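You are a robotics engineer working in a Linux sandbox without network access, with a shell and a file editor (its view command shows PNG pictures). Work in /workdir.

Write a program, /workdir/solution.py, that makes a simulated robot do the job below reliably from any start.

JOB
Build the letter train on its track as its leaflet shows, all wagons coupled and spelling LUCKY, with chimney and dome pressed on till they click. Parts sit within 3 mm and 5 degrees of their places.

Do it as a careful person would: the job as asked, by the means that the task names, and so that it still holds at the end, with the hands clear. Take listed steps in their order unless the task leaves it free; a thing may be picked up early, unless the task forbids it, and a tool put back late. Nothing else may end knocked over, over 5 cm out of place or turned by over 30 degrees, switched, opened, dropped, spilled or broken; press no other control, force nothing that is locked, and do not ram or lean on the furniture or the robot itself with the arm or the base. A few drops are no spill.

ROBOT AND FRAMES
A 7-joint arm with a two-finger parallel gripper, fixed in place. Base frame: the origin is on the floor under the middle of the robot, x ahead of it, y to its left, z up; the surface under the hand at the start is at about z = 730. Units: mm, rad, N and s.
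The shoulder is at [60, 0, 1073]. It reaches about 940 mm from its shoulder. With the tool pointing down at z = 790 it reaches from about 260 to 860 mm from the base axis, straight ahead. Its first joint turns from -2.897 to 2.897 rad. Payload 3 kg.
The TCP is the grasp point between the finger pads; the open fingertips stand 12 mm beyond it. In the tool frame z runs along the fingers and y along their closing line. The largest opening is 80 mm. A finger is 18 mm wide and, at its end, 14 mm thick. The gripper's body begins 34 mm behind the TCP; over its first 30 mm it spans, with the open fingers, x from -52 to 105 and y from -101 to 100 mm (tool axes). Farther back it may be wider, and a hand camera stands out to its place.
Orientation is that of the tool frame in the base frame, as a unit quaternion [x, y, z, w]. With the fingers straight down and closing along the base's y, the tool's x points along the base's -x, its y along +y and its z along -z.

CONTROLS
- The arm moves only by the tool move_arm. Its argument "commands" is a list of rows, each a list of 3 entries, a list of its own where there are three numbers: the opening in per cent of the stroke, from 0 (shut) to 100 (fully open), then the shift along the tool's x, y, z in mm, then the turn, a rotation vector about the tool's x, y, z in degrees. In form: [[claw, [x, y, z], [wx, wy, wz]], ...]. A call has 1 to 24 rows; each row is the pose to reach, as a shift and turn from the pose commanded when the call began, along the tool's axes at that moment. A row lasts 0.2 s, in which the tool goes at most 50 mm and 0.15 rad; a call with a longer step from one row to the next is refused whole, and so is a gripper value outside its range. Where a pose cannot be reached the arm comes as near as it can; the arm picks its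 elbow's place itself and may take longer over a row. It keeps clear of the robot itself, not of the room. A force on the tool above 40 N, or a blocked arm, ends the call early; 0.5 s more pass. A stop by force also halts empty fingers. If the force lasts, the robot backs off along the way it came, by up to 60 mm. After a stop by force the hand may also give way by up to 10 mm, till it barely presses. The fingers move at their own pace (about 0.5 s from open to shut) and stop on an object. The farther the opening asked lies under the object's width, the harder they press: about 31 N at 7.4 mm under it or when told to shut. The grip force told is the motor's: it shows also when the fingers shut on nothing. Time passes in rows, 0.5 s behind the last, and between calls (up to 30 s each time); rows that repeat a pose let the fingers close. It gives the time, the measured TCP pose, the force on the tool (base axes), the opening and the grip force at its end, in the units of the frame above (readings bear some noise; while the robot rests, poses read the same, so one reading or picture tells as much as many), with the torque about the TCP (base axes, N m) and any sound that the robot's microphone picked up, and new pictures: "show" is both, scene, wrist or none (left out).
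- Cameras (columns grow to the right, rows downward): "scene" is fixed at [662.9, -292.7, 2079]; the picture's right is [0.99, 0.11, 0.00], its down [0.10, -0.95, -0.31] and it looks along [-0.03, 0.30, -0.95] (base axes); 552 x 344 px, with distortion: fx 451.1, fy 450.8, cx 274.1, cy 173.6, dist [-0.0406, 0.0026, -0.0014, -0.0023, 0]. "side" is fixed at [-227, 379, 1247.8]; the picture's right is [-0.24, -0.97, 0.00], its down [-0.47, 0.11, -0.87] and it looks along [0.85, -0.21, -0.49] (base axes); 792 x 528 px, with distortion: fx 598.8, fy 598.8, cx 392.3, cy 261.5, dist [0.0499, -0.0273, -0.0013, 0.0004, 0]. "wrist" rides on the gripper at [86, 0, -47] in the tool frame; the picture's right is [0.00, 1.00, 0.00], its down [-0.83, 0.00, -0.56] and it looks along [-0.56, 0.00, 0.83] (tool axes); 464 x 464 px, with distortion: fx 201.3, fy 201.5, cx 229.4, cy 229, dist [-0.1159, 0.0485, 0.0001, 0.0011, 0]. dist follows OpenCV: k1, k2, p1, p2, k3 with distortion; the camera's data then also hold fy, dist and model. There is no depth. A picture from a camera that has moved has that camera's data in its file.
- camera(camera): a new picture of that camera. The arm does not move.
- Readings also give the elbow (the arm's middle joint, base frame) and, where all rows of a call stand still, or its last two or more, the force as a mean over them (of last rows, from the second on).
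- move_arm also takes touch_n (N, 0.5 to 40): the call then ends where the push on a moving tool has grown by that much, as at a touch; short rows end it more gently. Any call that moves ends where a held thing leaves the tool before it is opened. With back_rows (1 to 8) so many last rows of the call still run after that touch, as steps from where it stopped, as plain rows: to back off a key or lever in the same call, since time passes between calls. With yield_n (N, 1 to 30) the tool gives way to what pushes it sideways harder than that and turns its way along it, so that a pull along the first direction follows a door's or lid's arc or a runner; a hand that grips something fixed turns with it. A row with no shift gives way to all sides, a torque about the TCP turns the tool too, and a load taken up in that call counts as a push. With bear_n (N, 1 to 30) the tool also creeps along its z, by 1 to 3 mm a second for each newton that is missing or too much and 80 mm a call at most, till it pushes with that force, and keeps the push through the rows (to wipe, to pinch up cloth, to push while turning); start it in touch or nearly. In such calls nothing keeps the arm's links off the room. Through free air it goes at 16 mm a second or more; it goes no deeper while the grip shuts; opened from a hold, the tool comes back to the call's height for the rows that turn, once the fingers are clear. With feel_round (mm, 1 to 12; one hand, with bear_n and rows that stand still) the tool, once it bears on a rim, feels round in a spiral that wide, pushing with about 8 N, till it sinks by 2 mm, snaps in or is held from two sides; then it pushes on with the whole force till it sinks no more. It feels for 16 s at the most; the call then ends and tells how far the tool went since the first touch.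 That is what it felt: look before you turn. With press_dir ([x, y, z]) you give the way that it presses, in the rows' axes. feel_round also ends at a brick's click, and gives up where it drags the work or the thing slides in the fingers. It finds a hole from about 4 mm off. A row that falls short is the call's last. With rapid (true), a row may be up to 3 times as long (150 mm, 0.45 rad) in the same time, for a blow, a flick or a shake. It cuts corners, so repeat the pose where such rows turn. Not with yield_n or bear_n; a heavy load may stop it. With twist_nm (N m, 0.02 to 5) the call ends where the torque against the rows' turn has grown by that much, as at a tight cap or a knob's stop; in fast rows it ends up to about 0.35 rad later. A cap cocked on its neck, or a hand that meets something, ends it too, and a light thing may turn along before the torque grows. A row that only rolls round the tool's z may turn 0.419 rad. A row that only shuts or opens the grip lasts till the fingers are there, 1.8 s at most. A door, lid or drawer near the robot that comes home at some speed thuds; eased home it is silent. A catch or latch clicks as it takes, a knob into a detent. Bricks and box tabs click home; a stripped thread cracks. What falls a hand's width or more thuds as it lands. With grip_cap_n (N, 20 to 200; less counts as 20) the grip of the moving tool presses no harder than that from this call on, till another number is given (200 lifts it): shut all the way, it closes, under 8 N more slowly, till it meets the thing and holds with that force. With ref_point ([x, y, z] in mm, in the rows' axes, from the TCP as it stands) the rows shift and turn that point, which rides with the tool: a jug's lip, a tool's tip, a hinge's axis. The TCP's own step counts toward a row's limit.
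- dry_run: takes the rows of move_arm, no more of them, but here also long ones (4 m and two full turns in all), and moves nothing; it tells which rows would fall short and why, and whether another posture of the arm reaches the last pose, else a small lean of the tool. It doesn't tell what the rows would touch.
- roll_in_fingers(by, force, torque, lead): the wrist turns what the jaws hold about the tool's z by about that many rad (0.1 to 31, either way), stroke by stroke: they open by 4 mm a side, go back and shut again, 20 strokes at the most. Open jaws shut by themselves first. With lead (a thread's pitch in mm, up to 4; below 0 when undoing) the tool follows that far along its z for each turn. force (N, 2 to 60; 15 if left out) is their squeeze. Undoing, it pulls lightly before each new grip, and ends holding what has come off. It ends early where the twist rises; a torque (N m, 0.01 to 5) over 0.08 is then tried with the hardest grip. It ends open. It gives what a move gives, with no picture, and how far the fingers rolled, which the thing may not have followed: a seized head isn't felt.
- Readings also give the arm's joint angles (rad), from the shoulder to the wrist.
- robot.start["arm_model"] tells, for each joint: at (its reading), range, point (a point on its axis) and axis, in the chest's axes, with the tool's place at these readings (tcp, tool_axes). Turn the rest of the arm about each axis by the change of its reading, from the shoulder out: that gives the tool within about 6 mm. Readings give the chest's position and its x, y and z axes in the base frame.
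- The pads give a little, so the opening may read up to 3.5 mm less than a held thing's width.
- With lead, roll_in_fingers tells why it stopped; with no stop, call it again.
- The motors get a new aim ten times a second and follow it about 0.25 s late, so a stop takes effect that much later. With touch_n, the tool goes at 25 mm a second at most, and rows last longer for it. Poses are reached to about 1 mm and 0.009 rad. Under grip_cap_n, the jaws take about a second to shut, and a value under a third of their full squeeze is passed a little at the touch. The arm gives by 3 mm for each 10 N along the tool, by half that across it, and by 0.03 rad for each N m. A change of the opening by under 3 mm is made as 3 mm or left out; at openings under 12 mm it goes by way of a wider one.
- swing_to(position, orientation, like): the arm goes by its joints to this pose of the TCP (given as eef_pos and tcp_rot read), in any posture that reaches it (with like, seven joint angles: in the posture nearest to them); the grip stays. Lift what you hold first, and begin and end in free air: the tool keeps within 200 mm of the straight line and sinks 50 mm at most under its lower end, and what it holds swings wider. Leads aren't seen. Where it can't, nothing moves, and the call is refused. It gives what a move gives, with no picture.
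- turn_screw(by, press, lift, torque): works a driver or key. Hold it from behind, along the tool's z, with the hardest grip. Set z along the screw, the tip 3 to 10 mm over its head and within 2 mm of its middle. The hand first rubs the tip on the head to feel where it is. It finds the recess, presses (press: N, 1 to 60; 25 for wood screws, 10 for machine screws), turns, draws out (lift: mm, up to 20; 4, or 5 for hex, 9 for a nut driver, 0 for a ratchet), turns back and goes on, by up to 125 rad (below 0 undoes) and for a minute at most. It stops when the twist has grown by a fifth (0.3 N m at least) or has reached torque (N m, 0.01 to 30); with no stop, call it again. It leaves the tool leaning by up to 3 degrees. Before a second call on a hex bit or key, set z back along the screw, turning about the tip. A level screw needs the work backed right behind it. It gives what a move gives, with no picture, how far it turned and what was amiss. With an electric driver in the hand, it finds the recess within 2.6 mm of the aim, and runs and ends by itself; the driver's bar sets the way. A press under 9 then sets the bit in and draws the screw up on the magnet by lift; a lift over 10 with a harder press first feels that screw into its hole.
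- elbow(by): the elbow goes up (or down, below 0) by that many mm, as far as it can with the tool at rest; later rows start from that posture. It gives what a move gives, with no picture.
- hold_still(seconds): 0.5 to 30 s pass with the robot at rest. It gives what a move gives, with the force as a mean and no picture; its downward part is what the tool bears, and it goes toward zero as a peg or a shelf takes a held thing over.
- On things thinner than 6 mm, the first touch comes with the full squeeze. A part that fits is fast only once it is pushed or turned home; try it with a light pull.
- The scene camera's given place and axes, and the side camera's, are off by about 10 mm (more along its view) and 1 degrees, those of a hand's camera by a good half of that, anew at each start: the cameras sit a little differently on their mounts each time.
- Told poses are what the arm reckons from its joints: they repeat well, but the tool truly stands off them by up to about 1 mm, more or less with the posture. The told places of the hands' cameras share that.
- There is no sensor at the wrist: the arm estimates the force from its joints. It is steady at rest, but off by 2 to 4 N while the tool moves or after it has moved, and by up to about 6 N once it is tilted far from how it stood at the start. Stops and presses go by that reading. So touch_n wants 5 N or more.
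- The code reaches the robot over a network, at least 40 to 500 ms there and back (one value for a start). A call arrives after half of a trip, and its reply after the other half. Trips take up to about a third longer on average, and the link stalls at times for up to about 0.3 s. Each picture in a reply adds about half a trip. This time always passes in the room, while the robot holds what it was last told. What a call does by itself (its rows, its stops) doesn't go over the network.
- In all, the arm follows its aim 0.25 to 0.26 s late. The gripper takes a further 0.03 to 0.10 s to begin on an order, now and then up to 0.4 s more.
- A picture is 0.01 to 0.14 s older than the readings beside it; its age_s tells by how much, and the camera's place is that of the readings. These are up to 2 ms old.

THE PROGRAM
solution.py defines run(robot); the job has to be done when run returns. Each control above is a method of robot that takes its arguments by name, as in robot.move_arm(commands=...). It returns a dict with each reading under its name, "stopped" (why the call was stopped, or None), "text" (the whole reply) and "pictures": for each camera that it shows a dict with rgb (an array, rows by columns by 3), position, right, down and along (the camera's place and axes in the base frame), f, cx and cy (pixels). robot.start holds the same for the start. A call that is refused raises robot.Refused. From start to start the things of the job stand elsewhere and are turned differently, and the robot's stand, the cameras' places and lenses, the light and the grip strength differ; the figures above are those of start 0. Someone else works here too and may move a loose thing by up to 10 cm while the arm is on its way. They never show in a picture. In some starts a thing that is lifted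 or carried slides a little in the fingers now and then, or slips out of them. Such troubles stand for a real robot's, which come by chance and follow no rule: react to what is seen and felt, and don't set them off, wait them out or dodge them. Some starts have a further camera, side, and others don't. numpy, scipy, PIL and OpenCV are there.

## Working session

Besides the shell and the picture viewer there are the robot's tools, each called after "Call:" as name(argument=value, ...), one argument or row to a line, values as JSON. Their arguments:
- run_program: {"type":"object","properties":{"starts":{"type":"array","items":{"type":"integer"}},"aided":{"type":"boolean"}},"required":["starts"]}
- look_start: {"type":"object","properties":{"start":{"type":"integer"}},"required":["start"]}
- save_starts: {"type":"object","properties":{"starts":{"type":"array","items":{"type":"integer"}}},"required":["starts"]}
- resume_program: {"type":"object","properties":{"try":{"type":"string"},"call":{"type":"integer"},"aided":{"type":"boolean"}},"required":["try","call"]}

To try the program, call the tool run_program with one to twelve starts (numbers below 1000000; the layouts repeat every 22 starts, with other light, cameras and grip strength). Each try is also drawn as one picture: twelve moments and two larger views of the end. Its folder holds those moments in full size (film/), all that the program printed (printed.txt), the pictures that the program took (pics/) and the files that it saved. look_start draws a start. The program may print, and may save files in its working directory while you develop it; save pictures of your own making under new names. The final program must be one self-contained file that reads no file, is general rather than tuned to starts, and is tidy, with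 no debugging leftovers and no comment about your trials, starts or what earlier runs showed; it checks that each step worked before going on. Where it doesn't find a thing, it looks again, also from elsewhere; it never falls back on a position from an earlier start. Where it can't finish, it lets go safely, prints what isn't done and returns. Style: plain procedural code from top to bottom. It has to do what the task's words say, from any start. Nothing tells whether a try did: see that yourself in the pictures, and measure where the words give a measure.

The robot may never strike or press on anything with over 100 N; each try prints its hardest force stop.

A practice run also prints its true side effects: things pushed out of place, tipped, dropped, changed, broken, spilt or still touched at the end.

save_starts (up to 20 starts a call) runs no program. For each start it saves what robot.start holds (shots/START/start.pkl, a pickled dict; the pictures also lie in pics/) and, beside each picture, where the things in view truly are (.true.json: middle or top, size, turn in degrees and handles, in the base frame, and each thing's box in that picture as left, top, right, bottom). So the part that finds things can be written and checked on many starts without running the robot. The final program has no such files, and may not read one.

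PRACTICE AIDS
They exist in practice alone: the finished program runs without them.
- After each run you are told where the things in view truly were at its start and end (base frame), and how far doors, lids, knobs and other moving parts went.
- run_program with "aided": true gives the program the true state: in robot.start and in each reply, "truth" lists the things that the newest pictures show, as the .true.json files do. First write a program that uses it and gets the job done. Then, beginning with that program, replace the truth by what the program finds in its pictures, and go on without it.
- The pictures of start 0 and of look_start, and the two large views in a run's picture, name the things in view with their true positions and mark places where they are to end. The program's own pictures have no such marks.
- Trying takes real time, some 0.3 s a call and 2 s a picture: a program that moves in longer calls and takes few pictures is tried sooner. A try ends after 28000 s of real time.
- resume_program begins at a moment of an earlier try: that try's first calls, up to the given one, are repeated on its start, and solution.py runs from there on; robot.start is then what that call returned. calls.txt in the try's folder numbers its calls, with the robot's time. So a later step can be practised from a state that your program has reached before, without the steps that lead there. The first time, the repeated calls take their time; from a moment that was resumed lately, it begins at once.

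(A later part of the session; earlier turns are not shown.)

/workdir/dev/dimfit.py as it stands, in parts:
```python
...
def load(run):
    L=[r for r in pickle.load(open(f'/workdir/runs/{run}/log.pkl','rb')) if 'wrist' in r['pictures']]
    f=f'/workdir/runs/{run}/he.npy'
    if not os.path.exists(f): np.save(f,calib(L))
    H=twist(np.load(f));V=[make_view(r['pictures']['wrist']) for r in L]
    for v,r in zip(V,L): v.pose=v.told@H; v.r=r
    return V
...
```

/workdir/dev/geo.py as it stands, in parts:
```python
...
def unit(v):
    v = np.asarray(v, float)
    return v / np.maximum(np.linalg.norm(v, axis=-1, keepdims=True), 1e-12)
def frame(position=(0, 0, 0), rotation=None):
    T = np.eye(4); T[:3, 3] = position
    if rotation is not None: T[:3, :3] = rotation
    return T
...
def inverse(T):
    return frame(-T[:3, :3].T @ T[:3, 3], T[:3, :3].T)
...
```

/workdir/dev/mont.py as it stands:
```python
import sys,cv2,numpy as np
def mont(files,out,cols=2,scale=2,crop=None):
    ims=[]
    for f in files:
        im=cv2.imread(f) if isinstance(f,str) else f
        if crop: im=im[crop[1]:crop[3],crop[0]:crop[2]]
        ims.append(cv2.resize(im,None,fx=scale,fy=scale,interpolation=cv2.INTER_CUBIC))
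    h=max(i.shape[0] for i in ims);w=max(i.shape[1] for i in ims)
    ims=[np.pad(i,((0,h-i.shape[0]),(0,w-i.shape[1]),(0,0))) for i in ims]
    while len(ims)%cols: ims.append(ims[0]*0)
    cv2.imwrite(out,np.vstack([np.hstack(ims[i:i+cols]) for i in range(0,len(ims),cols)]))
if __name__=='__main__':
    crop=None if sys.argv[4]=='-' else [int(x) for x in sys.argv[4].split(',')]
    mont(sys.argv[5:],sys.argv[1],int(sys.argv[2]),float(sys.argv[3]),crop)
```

View /tmp/a.png

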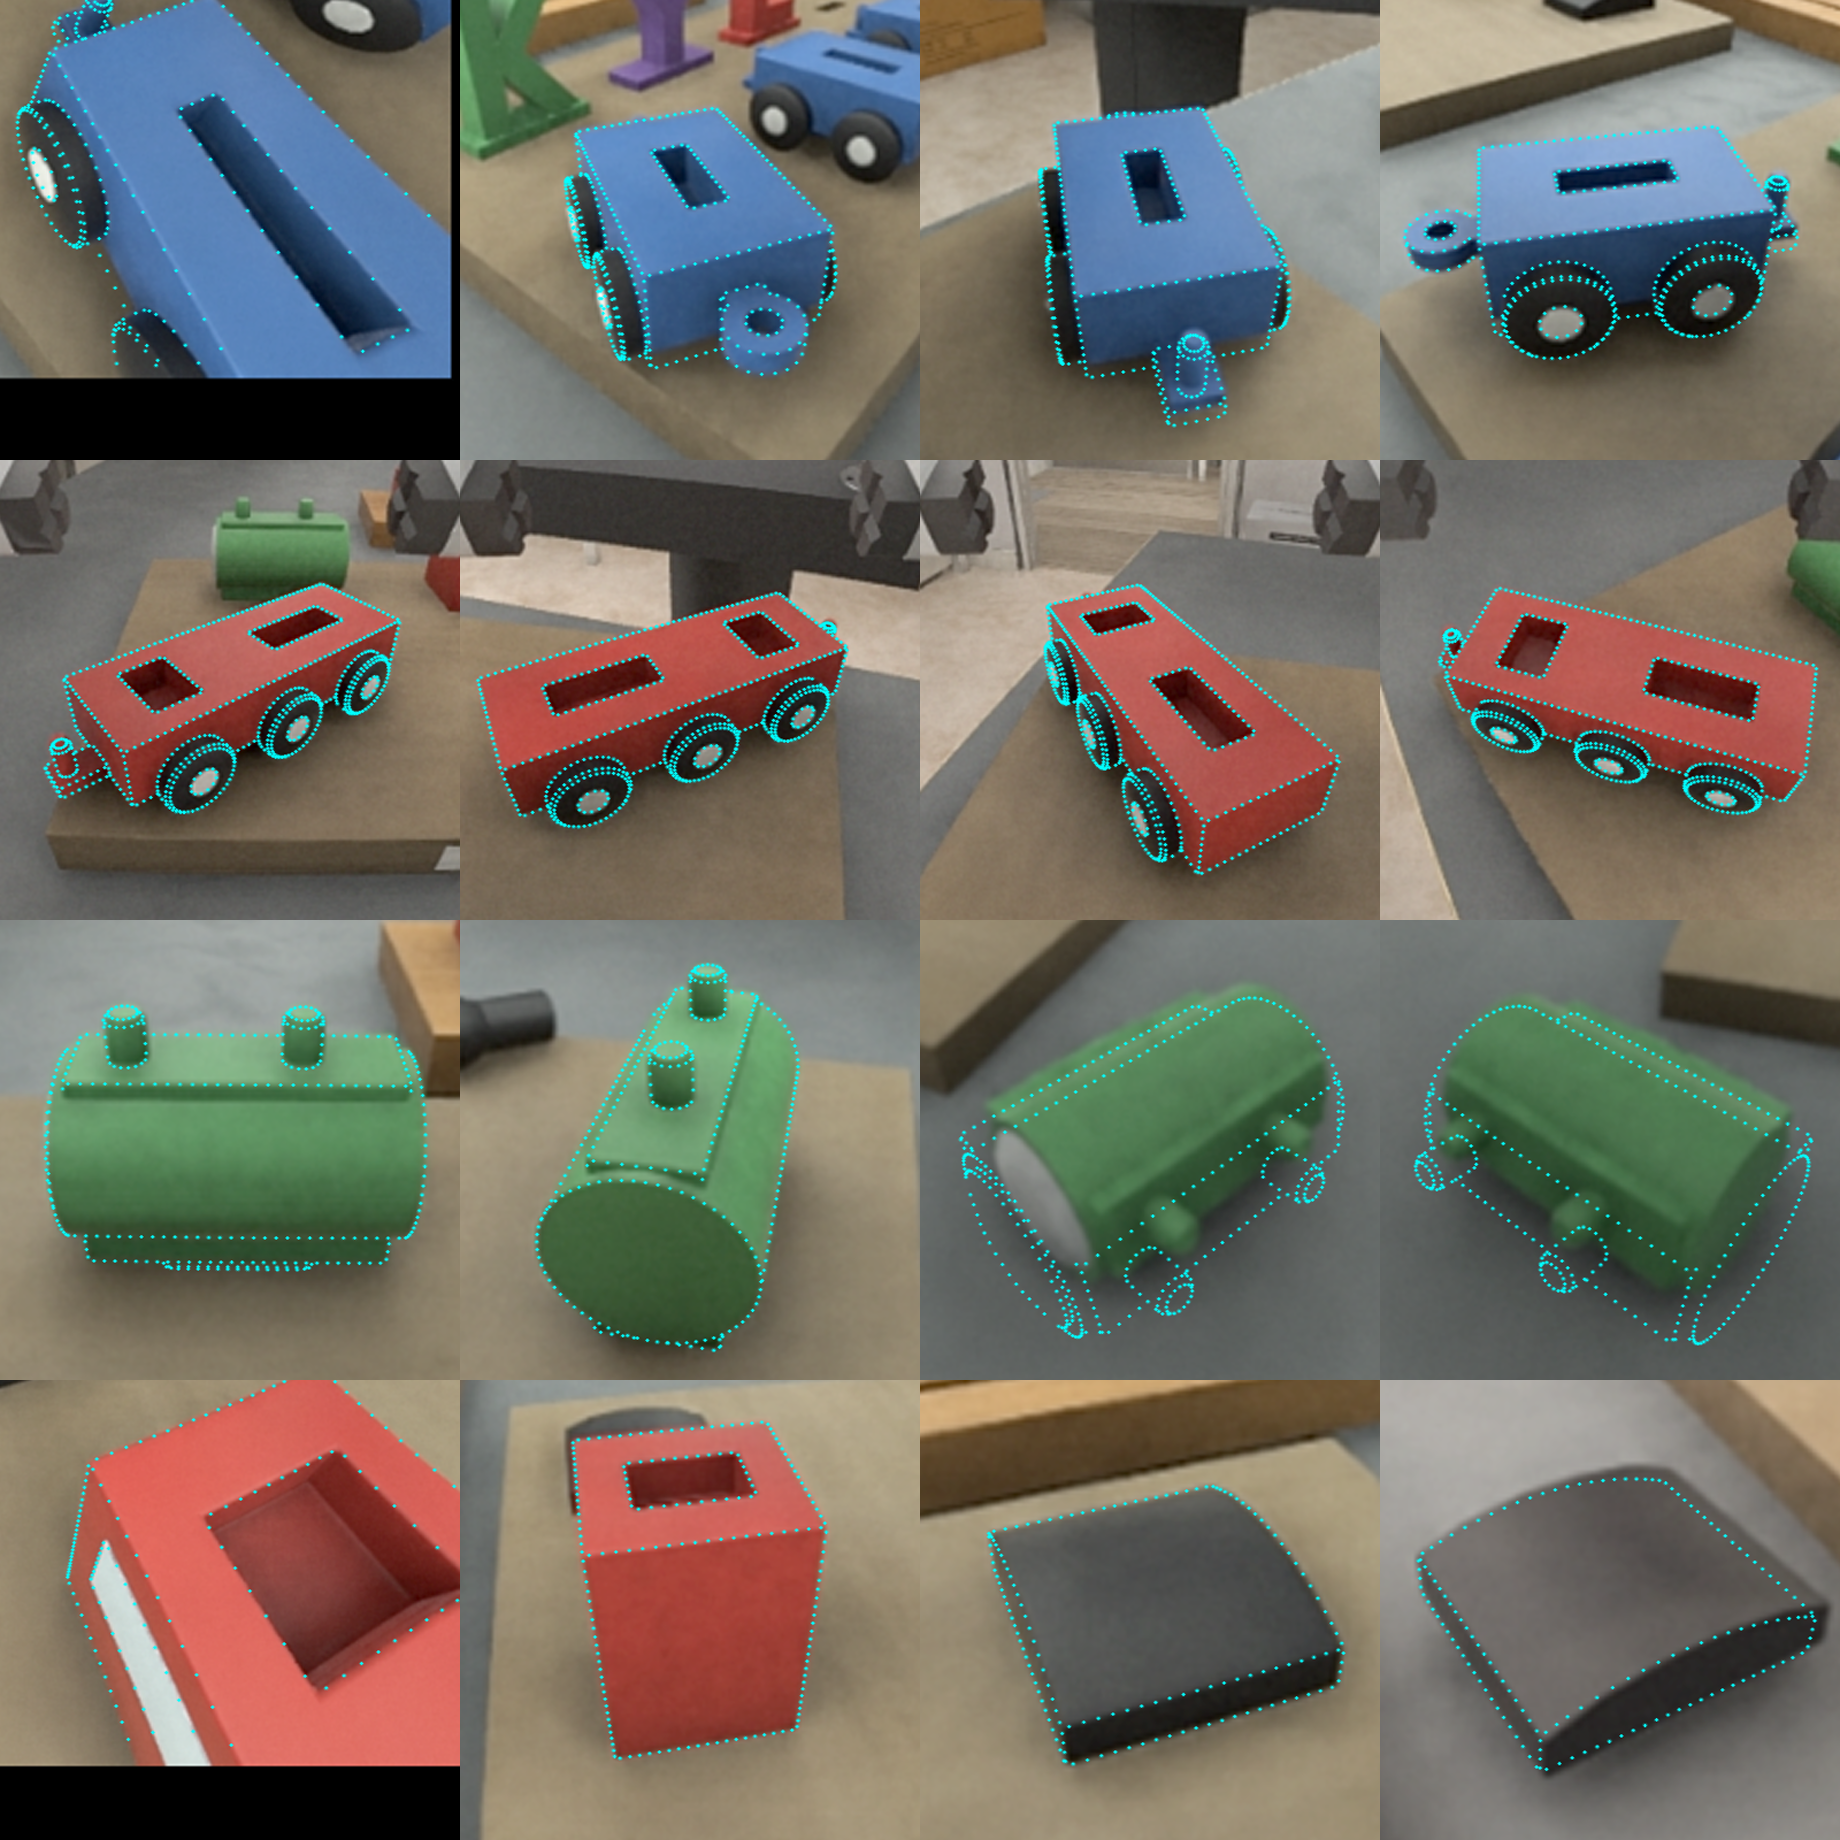

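```bash
cd /workdir/dev; cat > d2.py <<'E'
from dimfit import *
ims=[]
def rays(v,uv):
    K=np.array([[v.f[0],0,v.c[0]],[0,v.f[1],v.c[1]],[0,0,1]])
    x=cv2.undistortPointsIter(np.array(uv,float).reshape(-1,1,2),K,v.dist,None,None,(3,30,1e-9))[:,0]
    return unit(np.c_[x,np.ones(len(x))])
def pads(V):
    g=np.array([v.rgb.max(2) for v in V]).astype(np.float32)
    g/=np.percentile(g[:,380:],80,axis=(1,2))[:,None,None]
    hi=np.percentile(g,85,axis=0)
    m=cv2.morphologyEx((hi<.5).astype(np.uint8),cv2.MORPH_OPEN,np.ones((5,5)))
    m[:265]=0;m[390:]=0
    n,l,st,c=cv2.connectedComponentsWithStats(m);k=1+np.argsort(-st[1:,4])[:2];k=k[np.argsort(c[k,0])]
    ims.append(np.dstack([np.clip(hi*200,0,255).astype(np.uint8)]*2+[np.where(m,90,np.clip(hi*200,0,255)).astype(np.uint8)])[250:464])
    return c[k],st[k,4]
for run in ['005_start0','006_start5','006_start20','006_start21','006_start18','006_start10']:
    V=load(run);c,a=pads(V[:12]);v=V[0]
    Tt=frame(v.r['eef_pos'],Rotation.from_quat(v.r['tcp_rot']).as_matrix());C=inverse(Tt)@v.pose
    d=rays(v,c)@C[:3,:3].T
    print(run,c.round(1).tolist(),a,'mount',C[:3,3].round(1),'at x=3',(C[:3,3]+d*((3-C[0,3])/d[:,0])[:,None]).round(1).tolist())
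mont(ims,'/tmp/a.png',3,1.3)
E
python3 d2.py
```

```text
005_start0 [[136.9, 319.2], [336.0, 319.9]] [ 995 1100] mount [ 84.5  -3.4 -45.4] at x=3 [[3.0, -44.5, 3.4], [3.0, 44.5, 3.2]]
006_start5 [[143.8, 300.1], [313.8, 298.8]] [857 792] mount [ 90.5   0.1 -60.9] at x=3 [[3.0, -44.8, 2.3], [3.0, 44.1, 3.4]]
006_start20 [[121.5, 322.3], [330.3, 322.9]] [1308 1396] mount [ 84.2   0.9 -47.3] at x=3 [[3.0, -46.1, -0.5], [3.0, 45.8, -0.1]]
006_start21 [[133.1, 324.2], [335.8, 324.1]] [1117 1221] mount [ 85.7  -1.5 -41.7] at x=3 [[3.0, -44.8, 4.0], [3.0, 44.4, 3.3]]
006_start18 [[132.2, 319.2], [340.0, 317.6]] [1618 1594] mount [ 67.1  -4.1 -36. ] at x=3 [[3.0, -36.6, 3.4], [3.0, 37.9, 4.9]]
006_start10 [[132.3, 321.0], [317.6, 320.7]] [1076 1073] mount [ 92.2   1.4 -46.9] at x=3 [[3.0, -45.0, 4.1], [3.0, 44.4, 5.1]]
```

View /tmp/a.png

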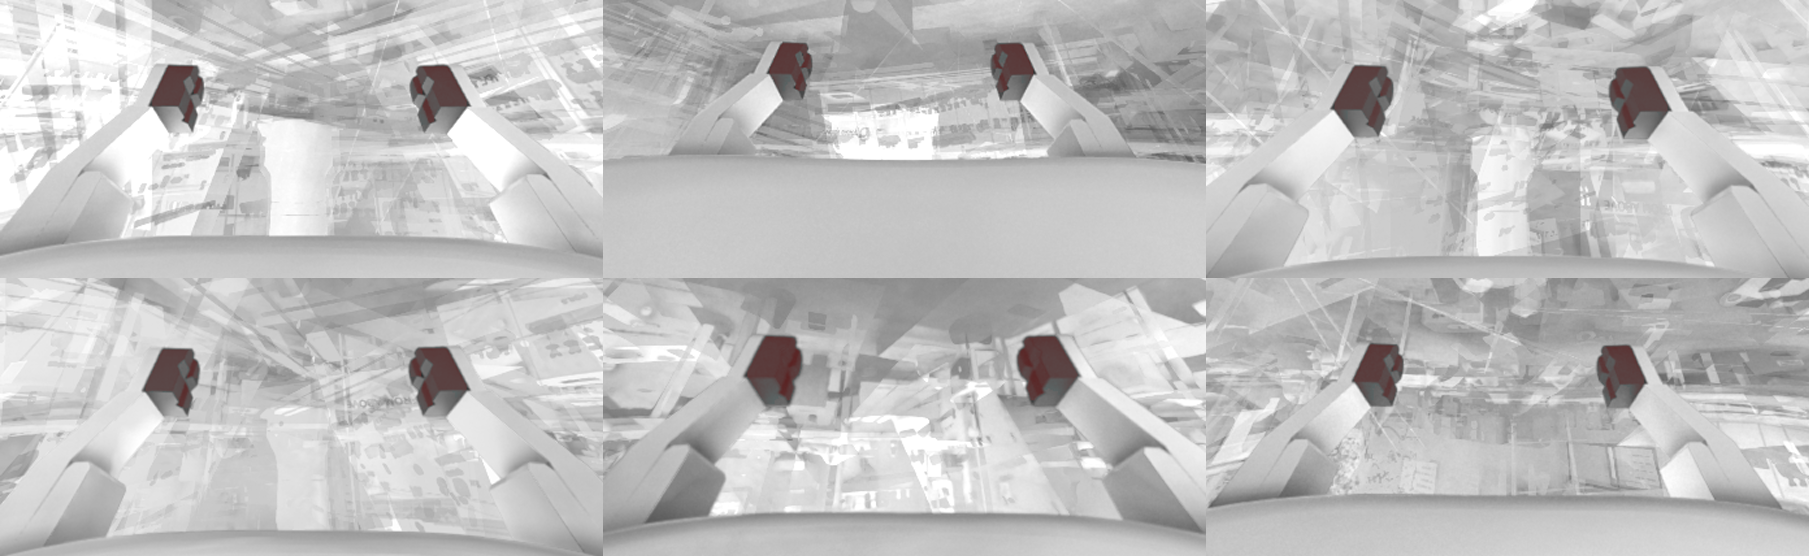

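```bash
cd /workdir; ls; ls dev runs; wc -l dev/*.py solution.py
```

```text
dev
pics
runs
shots
solution.py
start0
dev:
R1.pkl
base.py
d1.py
d2.py
dimfit.py
explore2.py
explore_views.py
geo.py
mont.py
pmodels.py
siftcal.py

runs:
003_start8
004_start0
005_start0
006_start10
006_start13
006_start18
006_start20
006_start21
006_start5
   45 dev/base.py
   12 dev/d1.py
   21 dev/d2.py
   63 dev/dimfit.py
   44 dev/explore2.py
   24 dev/explore_views.py
  155 dev/geo.py
   14 dev/mont.py
   73 dev/pmodels.py
   42 dev/siftcal.py
  113 solution.py
  606 total
```

```bash
cd /workdir/dev; cat geo.py; cat pmodels.py; cat dimfit.py
```

```text
import numpy as np, cv2
from scipy.spatial.transform import Rotation
from types import SimpleNamespace as Bag

def unit(v):
    v = np.asarray(v, float)
    return v / np.maximum(np.linalg.norm(v, axis=-1, keepdims=True), 1e-12)
def frame(position=(0, 0, 0), rotation=None):
    T = np.eye(4); T[:3, 3] = position
    if rotation is not None: T[:3, :3] = rotation
    return T
def turn(axis, degrees):
    return cv2.Rodrigues(unit(axis) * np.radians(degrees))[0]
def inverse(T):
    return frame(-T[:3, :3].T @ T[:3, 3], T[:3, :3].T)
def apply(T, points):
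    return np.asarray(points, float) @ T[:3, :3].T + T[:3, 3]
def twist(x):
    return frame(x[:3], cv2.Rodrigues(np.asarray(x[3:], float))[0])
def untwist(T):
    return np.r_[T[:3, 3], Rotation.from_matrix(T[:3, :3]).as_rotvec()]
X,Y,Z=np.eye(3)

def loft(rings, paint=None):
    rings = np.array(rings, float)
    m, n = rings.shape[:2]
    centre = rings.mean((0, 1))
    nxt = np.roll(rings, -1, 1)
    sides = unit(np.cross(nxt[1:] - rings[:-1], rings[1:] - nxt[:-1]))
    caps = unit(np.cross(rings, nxt).sum(1)[[0, -1]])
    normals = np.vstack([caps[:1], sides.reshape(-1, 3), caps[1:]])
    anchors = np.vstack([rings[0, :1], rings[:-1].reshape(-1, 3), rings[-1, :1]])
    normals *= np.sign(((anchors - centre) * normals).sum(1))[:, None]
    sides = normals[1:-1].reshape(m - 1, n, 3)
    bands = np.concatenate([np.tile(normals[0], (1, n, 1)), sides, np.tile(normals[-1], (1, n, 1))])
    around = np.stack([rings, nxt, bands[:-1], bands[1:]], 2).reshape(-1, 4, 3)
    along = np.stack([rings[:-1], rings[1:], sides, np.roll(sides, 1, 1)], 2).reshape(-1, 4, 3)
    return Bag(corners=rings.reshape(-1, 3), planes=np.c_[normals, -(normals * anchors).sum(1)],
               edges=np.vstack([around, along]), paint=paint)
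def rect(x0, x1, y0, y1, z):
    return [(x0, y0, z), (x1, y0, z), (x1, y1, z), (x0, y1, z)]
def box(x0, x1, y0, y1, z0, z1, paint=None):
    return loft([rect(x0, x1, y0, y1, z0), rect(x0, x1, y0, y1, z1)], paint)
def circle(centre, axis, radius, n=20):
    a = 2 * np.pi * np.arange(n)[:, None] / n
    u, v = np.roll(axis, 1), np.roll(axis, 2)
    return np.array(centre) + radius * (1 + 3.3 / n ** 2) * (np.cos(a) * u + np.sin(a) * v)
def lathe(centre, axis, profile, paint=None, n=20):
    return loft([circle(np.array(centre) + h * axis, axis, r, n) for h, r in profile], paint)
def slab(outline, half, paint=None):
    return loft([[(x, y, z) for x, z in outline] for y in (-half, half)], paint)
def tenon(hx, hy, depth, chamfer, rise, x=0):
    return loft([rect(x-hx + c, x+hx - c, c - hy, hy - c, z) for z, c in ((-depth, chamfer), (rise - depth, 0), (0, 0))])
def mark(outline, normal, paint=None):
    o = np.array(outline, float)
    nn = np.tile(np.array(normal,float), (len(o), 1))
    return Bag(corners=o, edges=np.stack([o, np.roll(o, -1, 0), nn, nn], 1), paint=paint, normal=np.array(normal,float))
def depth_in(model, points):
    """Signed distance estimate to each solid."""
    return np.maximum.reduceat(points @ model.planes[:, :3].T + model.planes[:, 3], model.starts, axis=1)
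def assemble(solids, marks=(), spacing=2.0, like=None):
    m = Bag(solids=solids, marks=marks, planes=np.vstack([s.planes for s in solids]),
            starts=np.cumsum([0] + [len(s.planes) for s in solids[:-1]]),
            corners=np.vstack([s.corners for s in solids]))
    m.middle = (m.corners.min(0) + m.corners.max(0)) / 2
    m.radius = np.linalg.norm(m.corners - m.middle, axis=1).max()
    items = list(solids) + list(marks)
    E = np.vstack([s.edges for s in items])
    owner = np.concatenate([np.full(len(s.edges), i) for i, s in enumerate(items)])
    length = np.linalg.norm(E[:, 1] - E[:, 0], axis=1)
    if like is None:
        count = np.maximum(np.round(length / spacing), 1).astype(int)
        which = np.repeat(np.arange(len(E)), count)
        t = np.concatenate([(np.arange(c) + .5) / c for c in count])
        e = E[which]; p = e[:, 0] + t[:, None] * (e[:, 1] - e[:, 0]); d = unit(e[:, 1] - e[:, 0])
        a = (np.arange(12) + .37) * np.pi / 6
        u = e[:, 2]; v = np.cross(d, u)
        ring = p[:, None] + .15 * (np.cos(a)[:, None] * u[:, None] + np.sin(a)[:, None] * v[:, None])
        inside = (depth_in(m, ring.reshape(-1, 3)).min(1) < 0).reshape(len(p), 12).sum(1)
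        sharp = (e[:, 2] * e[:, 3]).sum(1) < .87
        keep = np.where(owner[which] >= len(solids), inside < 9, np.where(sharp, (inside != 6) & (inside < 11), inside <= 6))
        m.which, m.t = which[keep], t[keep]
        m.share = (length / count)[m.which]
        m.hollow = inside[keep] > 6
    else:
        m.which, m.t, m.share, m.hollow = like.which, like.t, like.share, like.hollow
    e = E[m.which]
    m.points = e[:, 0] + m.t[:, None] * (e[:, 1] - e[:, 0])
    m.tangents = unit(e[:, 1] - e[:, 0]); m.left, m.right = e[:, 2], e[:, 3]
    m.owner = owner[m.which]
    m.sharp = ((m.left * m.right).sum(1) < .87) | (m.owner >= len(solids))
    return m
def blocked(model, eye, points, slack=.6):
    """Whether the model hides the points from the eye (all in the model's frame)."""
    rays = points - eye
    at_eye = (model.planes[:, :3] @ eye + model.planes[:, 3] + .03).astype(np.float32)
    rate = (model.planes[:, :3] @ rays.T).astype(np.float32)
    rate[np.abs(rate) < 1e-6] = 1e-6
    t = -at_eye[:, None] / rate
    enter = np.maximum.reduceat(np.where(rate < 0, t, 0), model.starts)
    leave = np.minimum.reduceat(np.where(rate > 0, t, 1 - slack / np.linalg.norm(rays, axis=1).astype(np.float32)), model.starts)
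    return (enter < np.minimum(leave, 1 - slack / np.linalg.norm(rays, axis=1))).any(0)

def make_view(p):
    u, _, v = np.linalg.svd(np.c_[p['right'], p['down'], p['along']])
    img = p['rgb'].astype(np.float32)
    return Bag(told=frame(p['position'], u @ v), f=np.array([p['f'], p['fy']]), c=np.array([p['cx'], p['cy']]),
               dist=np.array(p['dist']), rgb=p['rgb'], img=cv2.GaussianBlur(img,(0,0),.6), size=np.array(img.shape[1::-1]))
def project(view, q):
    z = np.maximum(q[..., 2], 1e-3)
    x, y = np.clip(q[..., 0] / z,-3,3), np.clip(q[..., 1] / z,-3,3)
    k1, k2, p1, p2, _ = view.dist
    r2 = x * x + y * y
    k = 1 + r2 * (k1 + k2 * r2)
    return np.stack([x * k + 2 * p1 * x * y + p2 * (r2 + 2 * x * x), y * k + 2 * p2 * x * y + p1 * (r2 + 2 * y * y)], -1) * view.f + view.c
def seen_edges(model, view, T, others=()):
    """T: model to camera. others: (model, to camera)."""
    eye = inverse(T)[:3, 3]
    ray = unit(eye - model.points)
    a, b = (ray * model.left).sum(1), (ray * model.right).sum(1)
    rim = a * b < 0
    i = np.flatnonzero(np.where(model.sharp, np.maximum(a, b) > .05, rim))
    q = apply(T, model.points[i]); uv = project(view, q)
    ok = (q[:, 2] > 15) & (uv > 4).all(1) & (uv < view.size - 5).all(1)
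    i, q = i[ok], q[ok]
    if len(i):
        ok = ~blocked(model, eye, model.points[i]); i, q = i[ok], q[ok]
    for other, U in others:
        if not len(i): break
        c = apply(U, other.middle); d = unit(q)
        near = np.flatnonzero(np.linalg.norm(np.cross(d, c), axis=1) < other.radius)
        if len(near):
            V = inverse(U); ok = np.ones(len(i), bool)
            ok[near] = ~blocked(other, V[:3, 3], apply(V, q[near]), 1.5)
            i, q = i[ok], q[ok]
    return i, rim[i]
def measure(model, view, T, i, reach):
    q = apply(T, model.points[i]); uv = project(view, q)
    d = project(view, q + .05 * model.tangents[i] @ T[:3, :3].T) - uv
    px = np.linalg.norm(d, axis=1) / .05
    d = unit(d); n = np.c_[-d[:, 1], d[:, 0]]
    s = np.arange(-reach - 1, reach + 1.01, .5)
    prof = 0
    for o in (-.8, 0, .8):
        at = (uv[:, None] + o * d[:, None] + s[:, None] * n[:, None]).astype(np.float32)
        prof = prof + cv2.remap(view.img, at[..., 0], at[..., 1], cv2.INTER_CUBIC, borderMode=cv2.BORDER_REPLICATE) / 3
    g = np.linalg.norm(prof[:, 2:] - prof[:, :-2], axis=2)
    s = s[2:-2]; mid = g[:, 1:-1]
    peak = (mid >= g[:, :-2]) & (mid > g[:, 2:])
    score = peak * mid / (mid + 15) * np.exp(-.5 * (s / (.6 * reach)) ** 2)
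    k = score.argmax(1); r = np.arange(len(k))
    g0, g1, g2 = g[r, k], g[r, k + 1], g[r, k + 2]
    off = s[k] + .25 * (g0 - g2) / np.minimum(g0 - 2 * g1 + g2, -1e-6)
    w = peak[r, k] * g1 ** 2 / (g1 ** 2 + 10 ** 2) * np.minimum(px * model.share[i] / 2.5, 1)
    return uv + off[:, None] * n, n, w
from geo import *
DIMS={
'wagon':dict(hx=28,hy=17,z0=5,z1=28,wx=15,wr=11,wy0=17.3,wy1=22.3,hr=4.5,wc=1,rx=36.5,rr=7.5,ri=3.5,rz0=13,rz1=18,nk=4,tz0=7,tz1=11,tx=42,ty=5,px=37,pr=2.5,pz=22,sx=14,sy=4.5),
'chassis':dict(hx=50,hy=17,z0=5,z1=28,wx0=-32,wx1=0,wx2=32,wr=11,wy0=17.3,wy1=22.3,hr=4.5,wc=1,tz0=7,tz1=11,tx=65,ty=5,px=59,pr=2.5,pz=22,a0=-33,a1=-3,ay=7,b0=24,b1=40,by=11),
'boiler':dict(hx=30,r=17,zc=19,fx=27,fy=10,dx=28,dy=8,dz=38,p0=-19,p1=10,pr=3.5,pz=46,tx=14,ty=6,td=10,tc=1.5,tr=2,gr=14,gx=33,gr2=8),
'cab':dict(hx=18,hy=18.5,z1=52,sx=8,sy=10,w0=-11,w1=11,wz0=27,wz1=44,wy=18.9),
'roof':dict(hx=21,hy=24,e=6,top=13),
'chimney':dict(r0=7.5,z1=18,r1=10.5,z2=26,z3=29,hr=3.5),
'dome':dict(r=8.5,z1=12,z2=20,hr=3.5,k=1),
'L':dict(px=23,py=9,pz=4,hy=7,x0=-18,x1=-6,x2=18,z1=15,top=53),
'U':dict(px=23,py=9,pz=4,hy=7,x0=21,x1=9,z1=15,top=53,cx=13,cz=12,ix=6,iz=18),
'C':dict(px=23,py=9,pz=4,hy=7,x0=-20,x1=-8,x2=19,z1=15,z2=42,top=53,cx=-11,cz=13,cz2=44,ix=-5,iz=18,iz2=39,tx=13,ty=4,td=10,tc=1.5,tr=2),
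'K':dict(px=23,py=9,pz=4,hy=7,x0=-20,x1=-8,top=53,a0=7,a1=22,az0=30,az1=17,b0=7,b1=22,bz0=25,bz1=38),
'Y':dict(px=23,py=9,pz=4,hy=7,x0=6,z1=24,top=53,a0=9,a1=22,vz=34),
'track':dict(hx=272,hy=45,z1=19,g0=16.5,g1=23.5,gx0=-238,gx1=250,b0=-252,b1=-238,by=30,bz=46,bc=2,e0=252,e1=264,ey=28,ez=29,ec=1.5),
}
def wheels(d,xs):
    s=[];m=[]
    for x in xs:
        for k in (-1,1):
            s.append(lathe((x,0,d.wr),Y,[(k*d.wy0,d.wr),(k*(d.wy1-d.wc),d.wr),(k*d.wy1,d.wr-d.wc)],'black'))
            m.append(mark(circle((x,k*(d.wy1+.3),d.wr),Y,d.hr,12),k*Y,'white'))
    return s,m
def hook(d):
    return [box(d.hx,d.tx,-d.ty,d.ty,d.tz0,d.tz1),lathe((d.px,0,0),Z,[(d.tz1,d.pr),(d.pz-1,d.pr),(d.pz,d.pr-.8)],n=16)]
def build(name,D,like=None):
    d=Bag(**D);m=[];sp=2
    if name=='wagon':
        s,m=wheels(d,(-d.wx,d.wx))
        s+=[box(-d.hx,d.hx,-d.hy,d.hy,d.z0,d.z1),lathe((-d.rx,0,0),Z,[(d.rz0,d.rr),(d.rz1,d.rr)]),box(-d.rx+5,-d.hx,-d.nk,d.nk,d.rz0,d.rz1)]+hook(d)
        m+=[mark(rect(-d.sx,d.sx,-d.sy,d.sy,d.z1),Z),mark(circle((-d.rx,0,d.rz1),Z,d.ri,12),Z)]
    if name=='chassis':
        s,m=wheels(d,(d.wx0,d.wx1,d.wx2))
        s+=[box(-d.hx,d.hx,-d.hy,d.hy,d.z0,d.z1)]+hook(d)
        m+=[mark(rect(d.a0,d.a1,-d.ay,d.ay,d.z1),Z),mark(rect(d.b0,d.b1,-d.by,d.by,d.z1),Z)]
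    if name=='boiler':
        s=[lathe((0,0,d.zc),X,[(-d.hx,d.r),(d.hx,d.r)],n=32),box(-d.fx,d.fx,-d.fy,d.fy,0,10),box(-d.dx,d.dx,-d.dy,d.dy,28,d.dz),
           tenon(d.tx,d.ty,d.td,d.tc,d.tr),lathe((0,0,d.zc),X,[(-d.hx,d.gr),(-d.hx-1,d.gr),(-d.gx,d.gr2)],'white',24)]
        s+=[lathe((x,0,0),Z,[(d.dz,d.pr),(d.pz-1,d.pr),(d.pz,d.pr-.8)],n=16) for x in (d.p0,d.p1)]
    if name=='cab':
        s=[box(-d.hx,d.hx,-d.hy,d.hy,0,d.z1),tenon(7,10,10,1.5,2)]
        m=[mark(rect(-d.sx,d.sx,-d.sy,d.sy,d.z1),Z)]+[mark([(d.w0,k*d.wy,d.wz0),(d.w1,k*d.wy,d.wz0),(d.w1,k*d.wy,d.wz1),(d.w0,k*d.wy,d.wz1)],k*Y,'white') for k in (-1,1)]
    if name=='roof':
        o=[(-d.hy,0)]+[(y*d.hy,d.top-(d.top-d.e)*y*y) for y in np.linspace(-1,1,11)]+[(d.hy,0)]
        s=[loft([[(x,y,z) for y,z in o] for x in (-d.hx,d.hx)]),tenon(7,9,8,1.5,2)]
    if name=='chimney':
        s=[lathe((0,0,0),Z,[(0,d.r0),(d.z1,d.r0)],n=24),lathe((0,0,0),Z,[(d.z1,d.r0),(d.z2,d.r1),(d.z3,d.r1)],n=24)];m=[mark(circle((0,0,0),Z,d.hr,12),-Z)]
    if name=='dome':
        a=np.radians([0,20,40,60,80])
        s=[lathe((0,0,0),Z,[(0,d.r)]+[(d.z1+(d.z2-d.z1)*np.sin(t),d.r*np.cos(t)**d.k) for t in a],n=24)];m=[mark(circle((0,0,0),Z,d.hr,12),-Z)]
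    if name in 'LUCKY':
        t=Bag(**DIMS['C']) if name!='C' else d
        s=[box(-d.px,d.px,-d.py,d.py,0,d.pz),tenon(t.tx,t.ty,t.td,t.tc,t.tr)];p=d.pz
        def R(x0,x1,z0,z1): return [(x0,z0),(x1,z0),(x1,z1),(x0,z1)]
        def mir(o): return [(-x,z) for x,z in o]
        if name=='L': O=[R(d.x0,d.x1,p,d.top),R(d.x1,d.x2,p,d.z1)]
        if name=='U':
            a=[(d.x1,d.iz),(d.x0,d.cz),(d.x0,d.top),(d.x1,d.top)];b=[(d.ix,d.z1),(d.cx,p),(d.x0,d.cz),(d.x1,d.iz)]
            O=[a,b,mir(a),mir(b),[(-d.cx,p),(d.cx,p),(d.ix,d.z1),(-d.ix,d.z1)]]
        if name=='C':
            O=[[(d.cx,p),(d.x2,p),(d.x2,d.z1),(d.ix,d.z1)],[(d.cx,p),(d.ix,d.z1),(d.x1,d.iz),(d.x0,d.cz)],[(d.x0,d.cz),(d.x1,d.iz),(d.x1,d.iz2),(d.x0,d.cz2)],
               [(d.x0,d.cz2),(d.x1,d.iz2),(d.ix,d.z2),(d.cx,d.top)],[(d.ix,d.z2),(d.x2,d.z2),(d.x2,d.top),(d.cx,d.top)]]
        if name=='K': O=[R(d.x0,d.x1,p,d.top),[(-10,d.az1),(d.a1,d.top),(d.a0,d.top),(-10,d.az0)],[(d.b0,p),(d.b1,p),(-10,d.bz1),(-10,d.bz0)]]
        if name=='Y':
            a=[(d.x0,d.z1),(d.a1,d.top),(d.a0,d.top),(0,d.vz),(0,d.z1)];O=[R(-d.x0,d.x0,p,d.z1),a,mir(a)]
        s+=[slab(o,d.hy) for o in O]
    if name=='track':
        sp=4
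        s=[box(-d.hx,d.hx,-d.hy,d.hy,0,d.z1),
           loft([rect(d.b0+c,d.b1-c,c-d.by,d.by-c,z) for z,c in ((d.z1,0),(d.bz-d.bc,0),(d.bz,d.bc))],'red'),
           loft([rect(d.e0+c,d.e1-c,c-d.ey,d.ey-c,z) for z,c in ((d.z1,0),(d.ez-d.ec,0),(d.ez,d.ec))])]
        m=[mark(rect(d.gx0,d.gx1,k*d.g0,k*d.g1,d.z1),Z) for k in (-1,1)]
    return assemble(s,m,sp,like)
import pickle,json,sys,os
from pmodels import *
from siftcal import calib
from mont import mont
NAMES={'display track':'track','engine chassis':'chassis','engine boiler':'boiler','engine cab':'cab','cab roof':'roof','train wagon':'wagon','red letter':'L','orange letter':'U','yellow letter':'C','green letter':'K','purple letter':'Y','engine chimney':'chimney'}
def load(run):
    L=[r for r in pickle.load(open(f'/workdir/runs/{run}/log.pkl','rb')) if 'wrist' in r['pictures']]
    f=f'/workdir/runs/{run}/he.npy'
    if not os.path.exists(f): np.save(f,calib(L))
    H=twist(np.load(f));V=[make_view(r['pictures']['wrist']) for r in L]
    for v,r in zip(V,L): v.pose=v.told@H; v.r=r
    return V
def draw(v,model,T,scale=5,half=None):
    i,rim=seen_edges(model,v,T);uv=project(v,apply(T,model.points[i]))
    c=project(v,apply(T,model.middle)[None])[0]
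    h=half or model.radius*v.f[0]/np.linalg.norm(apply(T,model.middle))*1.15
    s=200/h
    M=np.array([[-s,0,200+s*c[0]],[0,-s,200+s*c[1]]])
    im=cv2.warpAffine(v.rgb[:,:,::-1].copy(),M,(400,400),flags=cv2.INTER_CUBIC)
    im=(255*(im/255.)**.75).astype(np.uint8)
    for p in uv@M[:,:2].T+M[:,2]: cv2.circle(im,tuple(np.round(p*16).astype(int)),14,(255,255,0) if True else 0,-1,cv2.LINE_AA,4)
    return im
def pick(V,T,model,n=10,far=200):
    o=[]
    for v in V:
        q=apply(inverse(v.pose)@T,model.middle);uv=project(v,q[None])[0]
        if q[2]>0 and np.linalg.norm(q)<far and 90<uv[0]<370 and 60<uv[1]<290: o.append((np.linalg.norm(q),v))
    return [v for _,v in sorted(o,key=lambda a:a[0])[:n]]
def fit(name,D,inst,free=None,sched=(5,4,3,3,2,2,2,1.5,1.5,1.5),prior=1.5,vsig=(.25,.001)):
    """inst: list of [T,views]; per-view nuisance pose"""
    D=dict(D);D0=dict(D);keys=list(D) if free is None else free;K=len(keys)
    obs=[(a,v) for a,(T,V) in enumerate(inst) for v in V];N=K+6*len(inst)+6*len(obs)
    nu=np.zeros((len(obs),6))
    for it,reach in enumerate(sched):
        m=build(name,D);dP=[(build(name,{**D,k:D[k]+.05},m).points-m.points)/.05 for k in keys]
        A=np.zeros((N,N));b=np.zeros(N);rs=[]
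        for o,(a,v) in enumerate(obs):
            T=twist(nu[o])@inverse(v.pose)@inst[a][0]
            i,rim=seen_edges(m,v,T)
            if len(i)<5: continue
            tg,n,w=measure(m,v,T,i,reach)
            P=m.points[i];q=apply(T,P);uv=project(v,q);r=((tg-uv)*n).sum(1)
            G=np.stack([((project(v,q+.01*e)-uv)*n).sum(1)/.01 for e in np.eye(3)],1);Gm=G@T[:3,:3]
            w=w/(1+(r/(.25*reach))**2)**2/.3**2*.3;rs.append(r[w>.3])
            J=np.hstack([np.stack([(Gm*d[i]).sum(1) for d in dP],1) if K else np.zeros((len(i),0)),Gm,np.cross(P,Gm),G,np.cross(q,G)])
            ix=np.r_[0:K,K+6*a:K+6*a+6,K+6*len(inst)+6*o:K+6*len(inst)+6*o+6]
            A[np.ix_(ix,ix)]+=J.T@(J*w[:,None]);b[ix]+=J.T@(w*r)
        pw=np.r_[np.full(K,1/prior**2 if it>=2 else 1e4),np.tile([.01]*3+[20]*3,len(inst)),np.tile([vsig[0]**-2]*3+[vsig[1]**-2]*3,len(obs))]
        A+=np.diag(pw);b-=pw*np.r_[[D[k]-D0[k] for k in keys],np.zeros(6*len(inst)),nu.ravel()]
        x=np.linalg.solve(A,b)
        for j,k in enumerate(keys): D[k]+=x[j]
        for a in range(len(inst)): inst[a][0]=inst[a][0]@twist(x[K+6*a:K+6*a+6])
        nu+=x[K+6*len(inst):].reshape(-1,6)
    sd=np.sqrt(np.diag(np.linalg.inv(A)))[:K];m=build(name,D)
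    print(name,'rms',np.concatenate(rs).std().round(2),'nu',nu[:,:3].std().round(2),' '.join(f'{k}={D[k]:.2f}'+('?' if s>.2 else '') for k,s in zip(keys,sd)))
    for T,_ in inst: print('   mid',apply(T,m.middle).round(1),'org z',T[2,3].round(2),'ypr',Rotation.from_matrix(T[:3,:3]).as_euler('ZYX',degrees=True).round(1))
    ims=[draw(v,m,twist(nu[o])@inverse(v.pose)@inst[a][0]) for o,(a,v) in enumerate(obs)]
    return D,ims
def place(name,c,yaw,pitch=0,roll=0):
    m=build(name,DIMS[name]);R=Rotation.from_euler('ZYX',[yaw,pitch,roll],degrees=True).as_matrix()
    return frame(np.array(c)-R@m.middle,R),m
def I(V,name,c,yaw,pitch=0,roll=0,n=8,far=200):
    T,m=place(name,c,yaw,pitch,roll);return [T,pick(V,T,m,n,far)]
```

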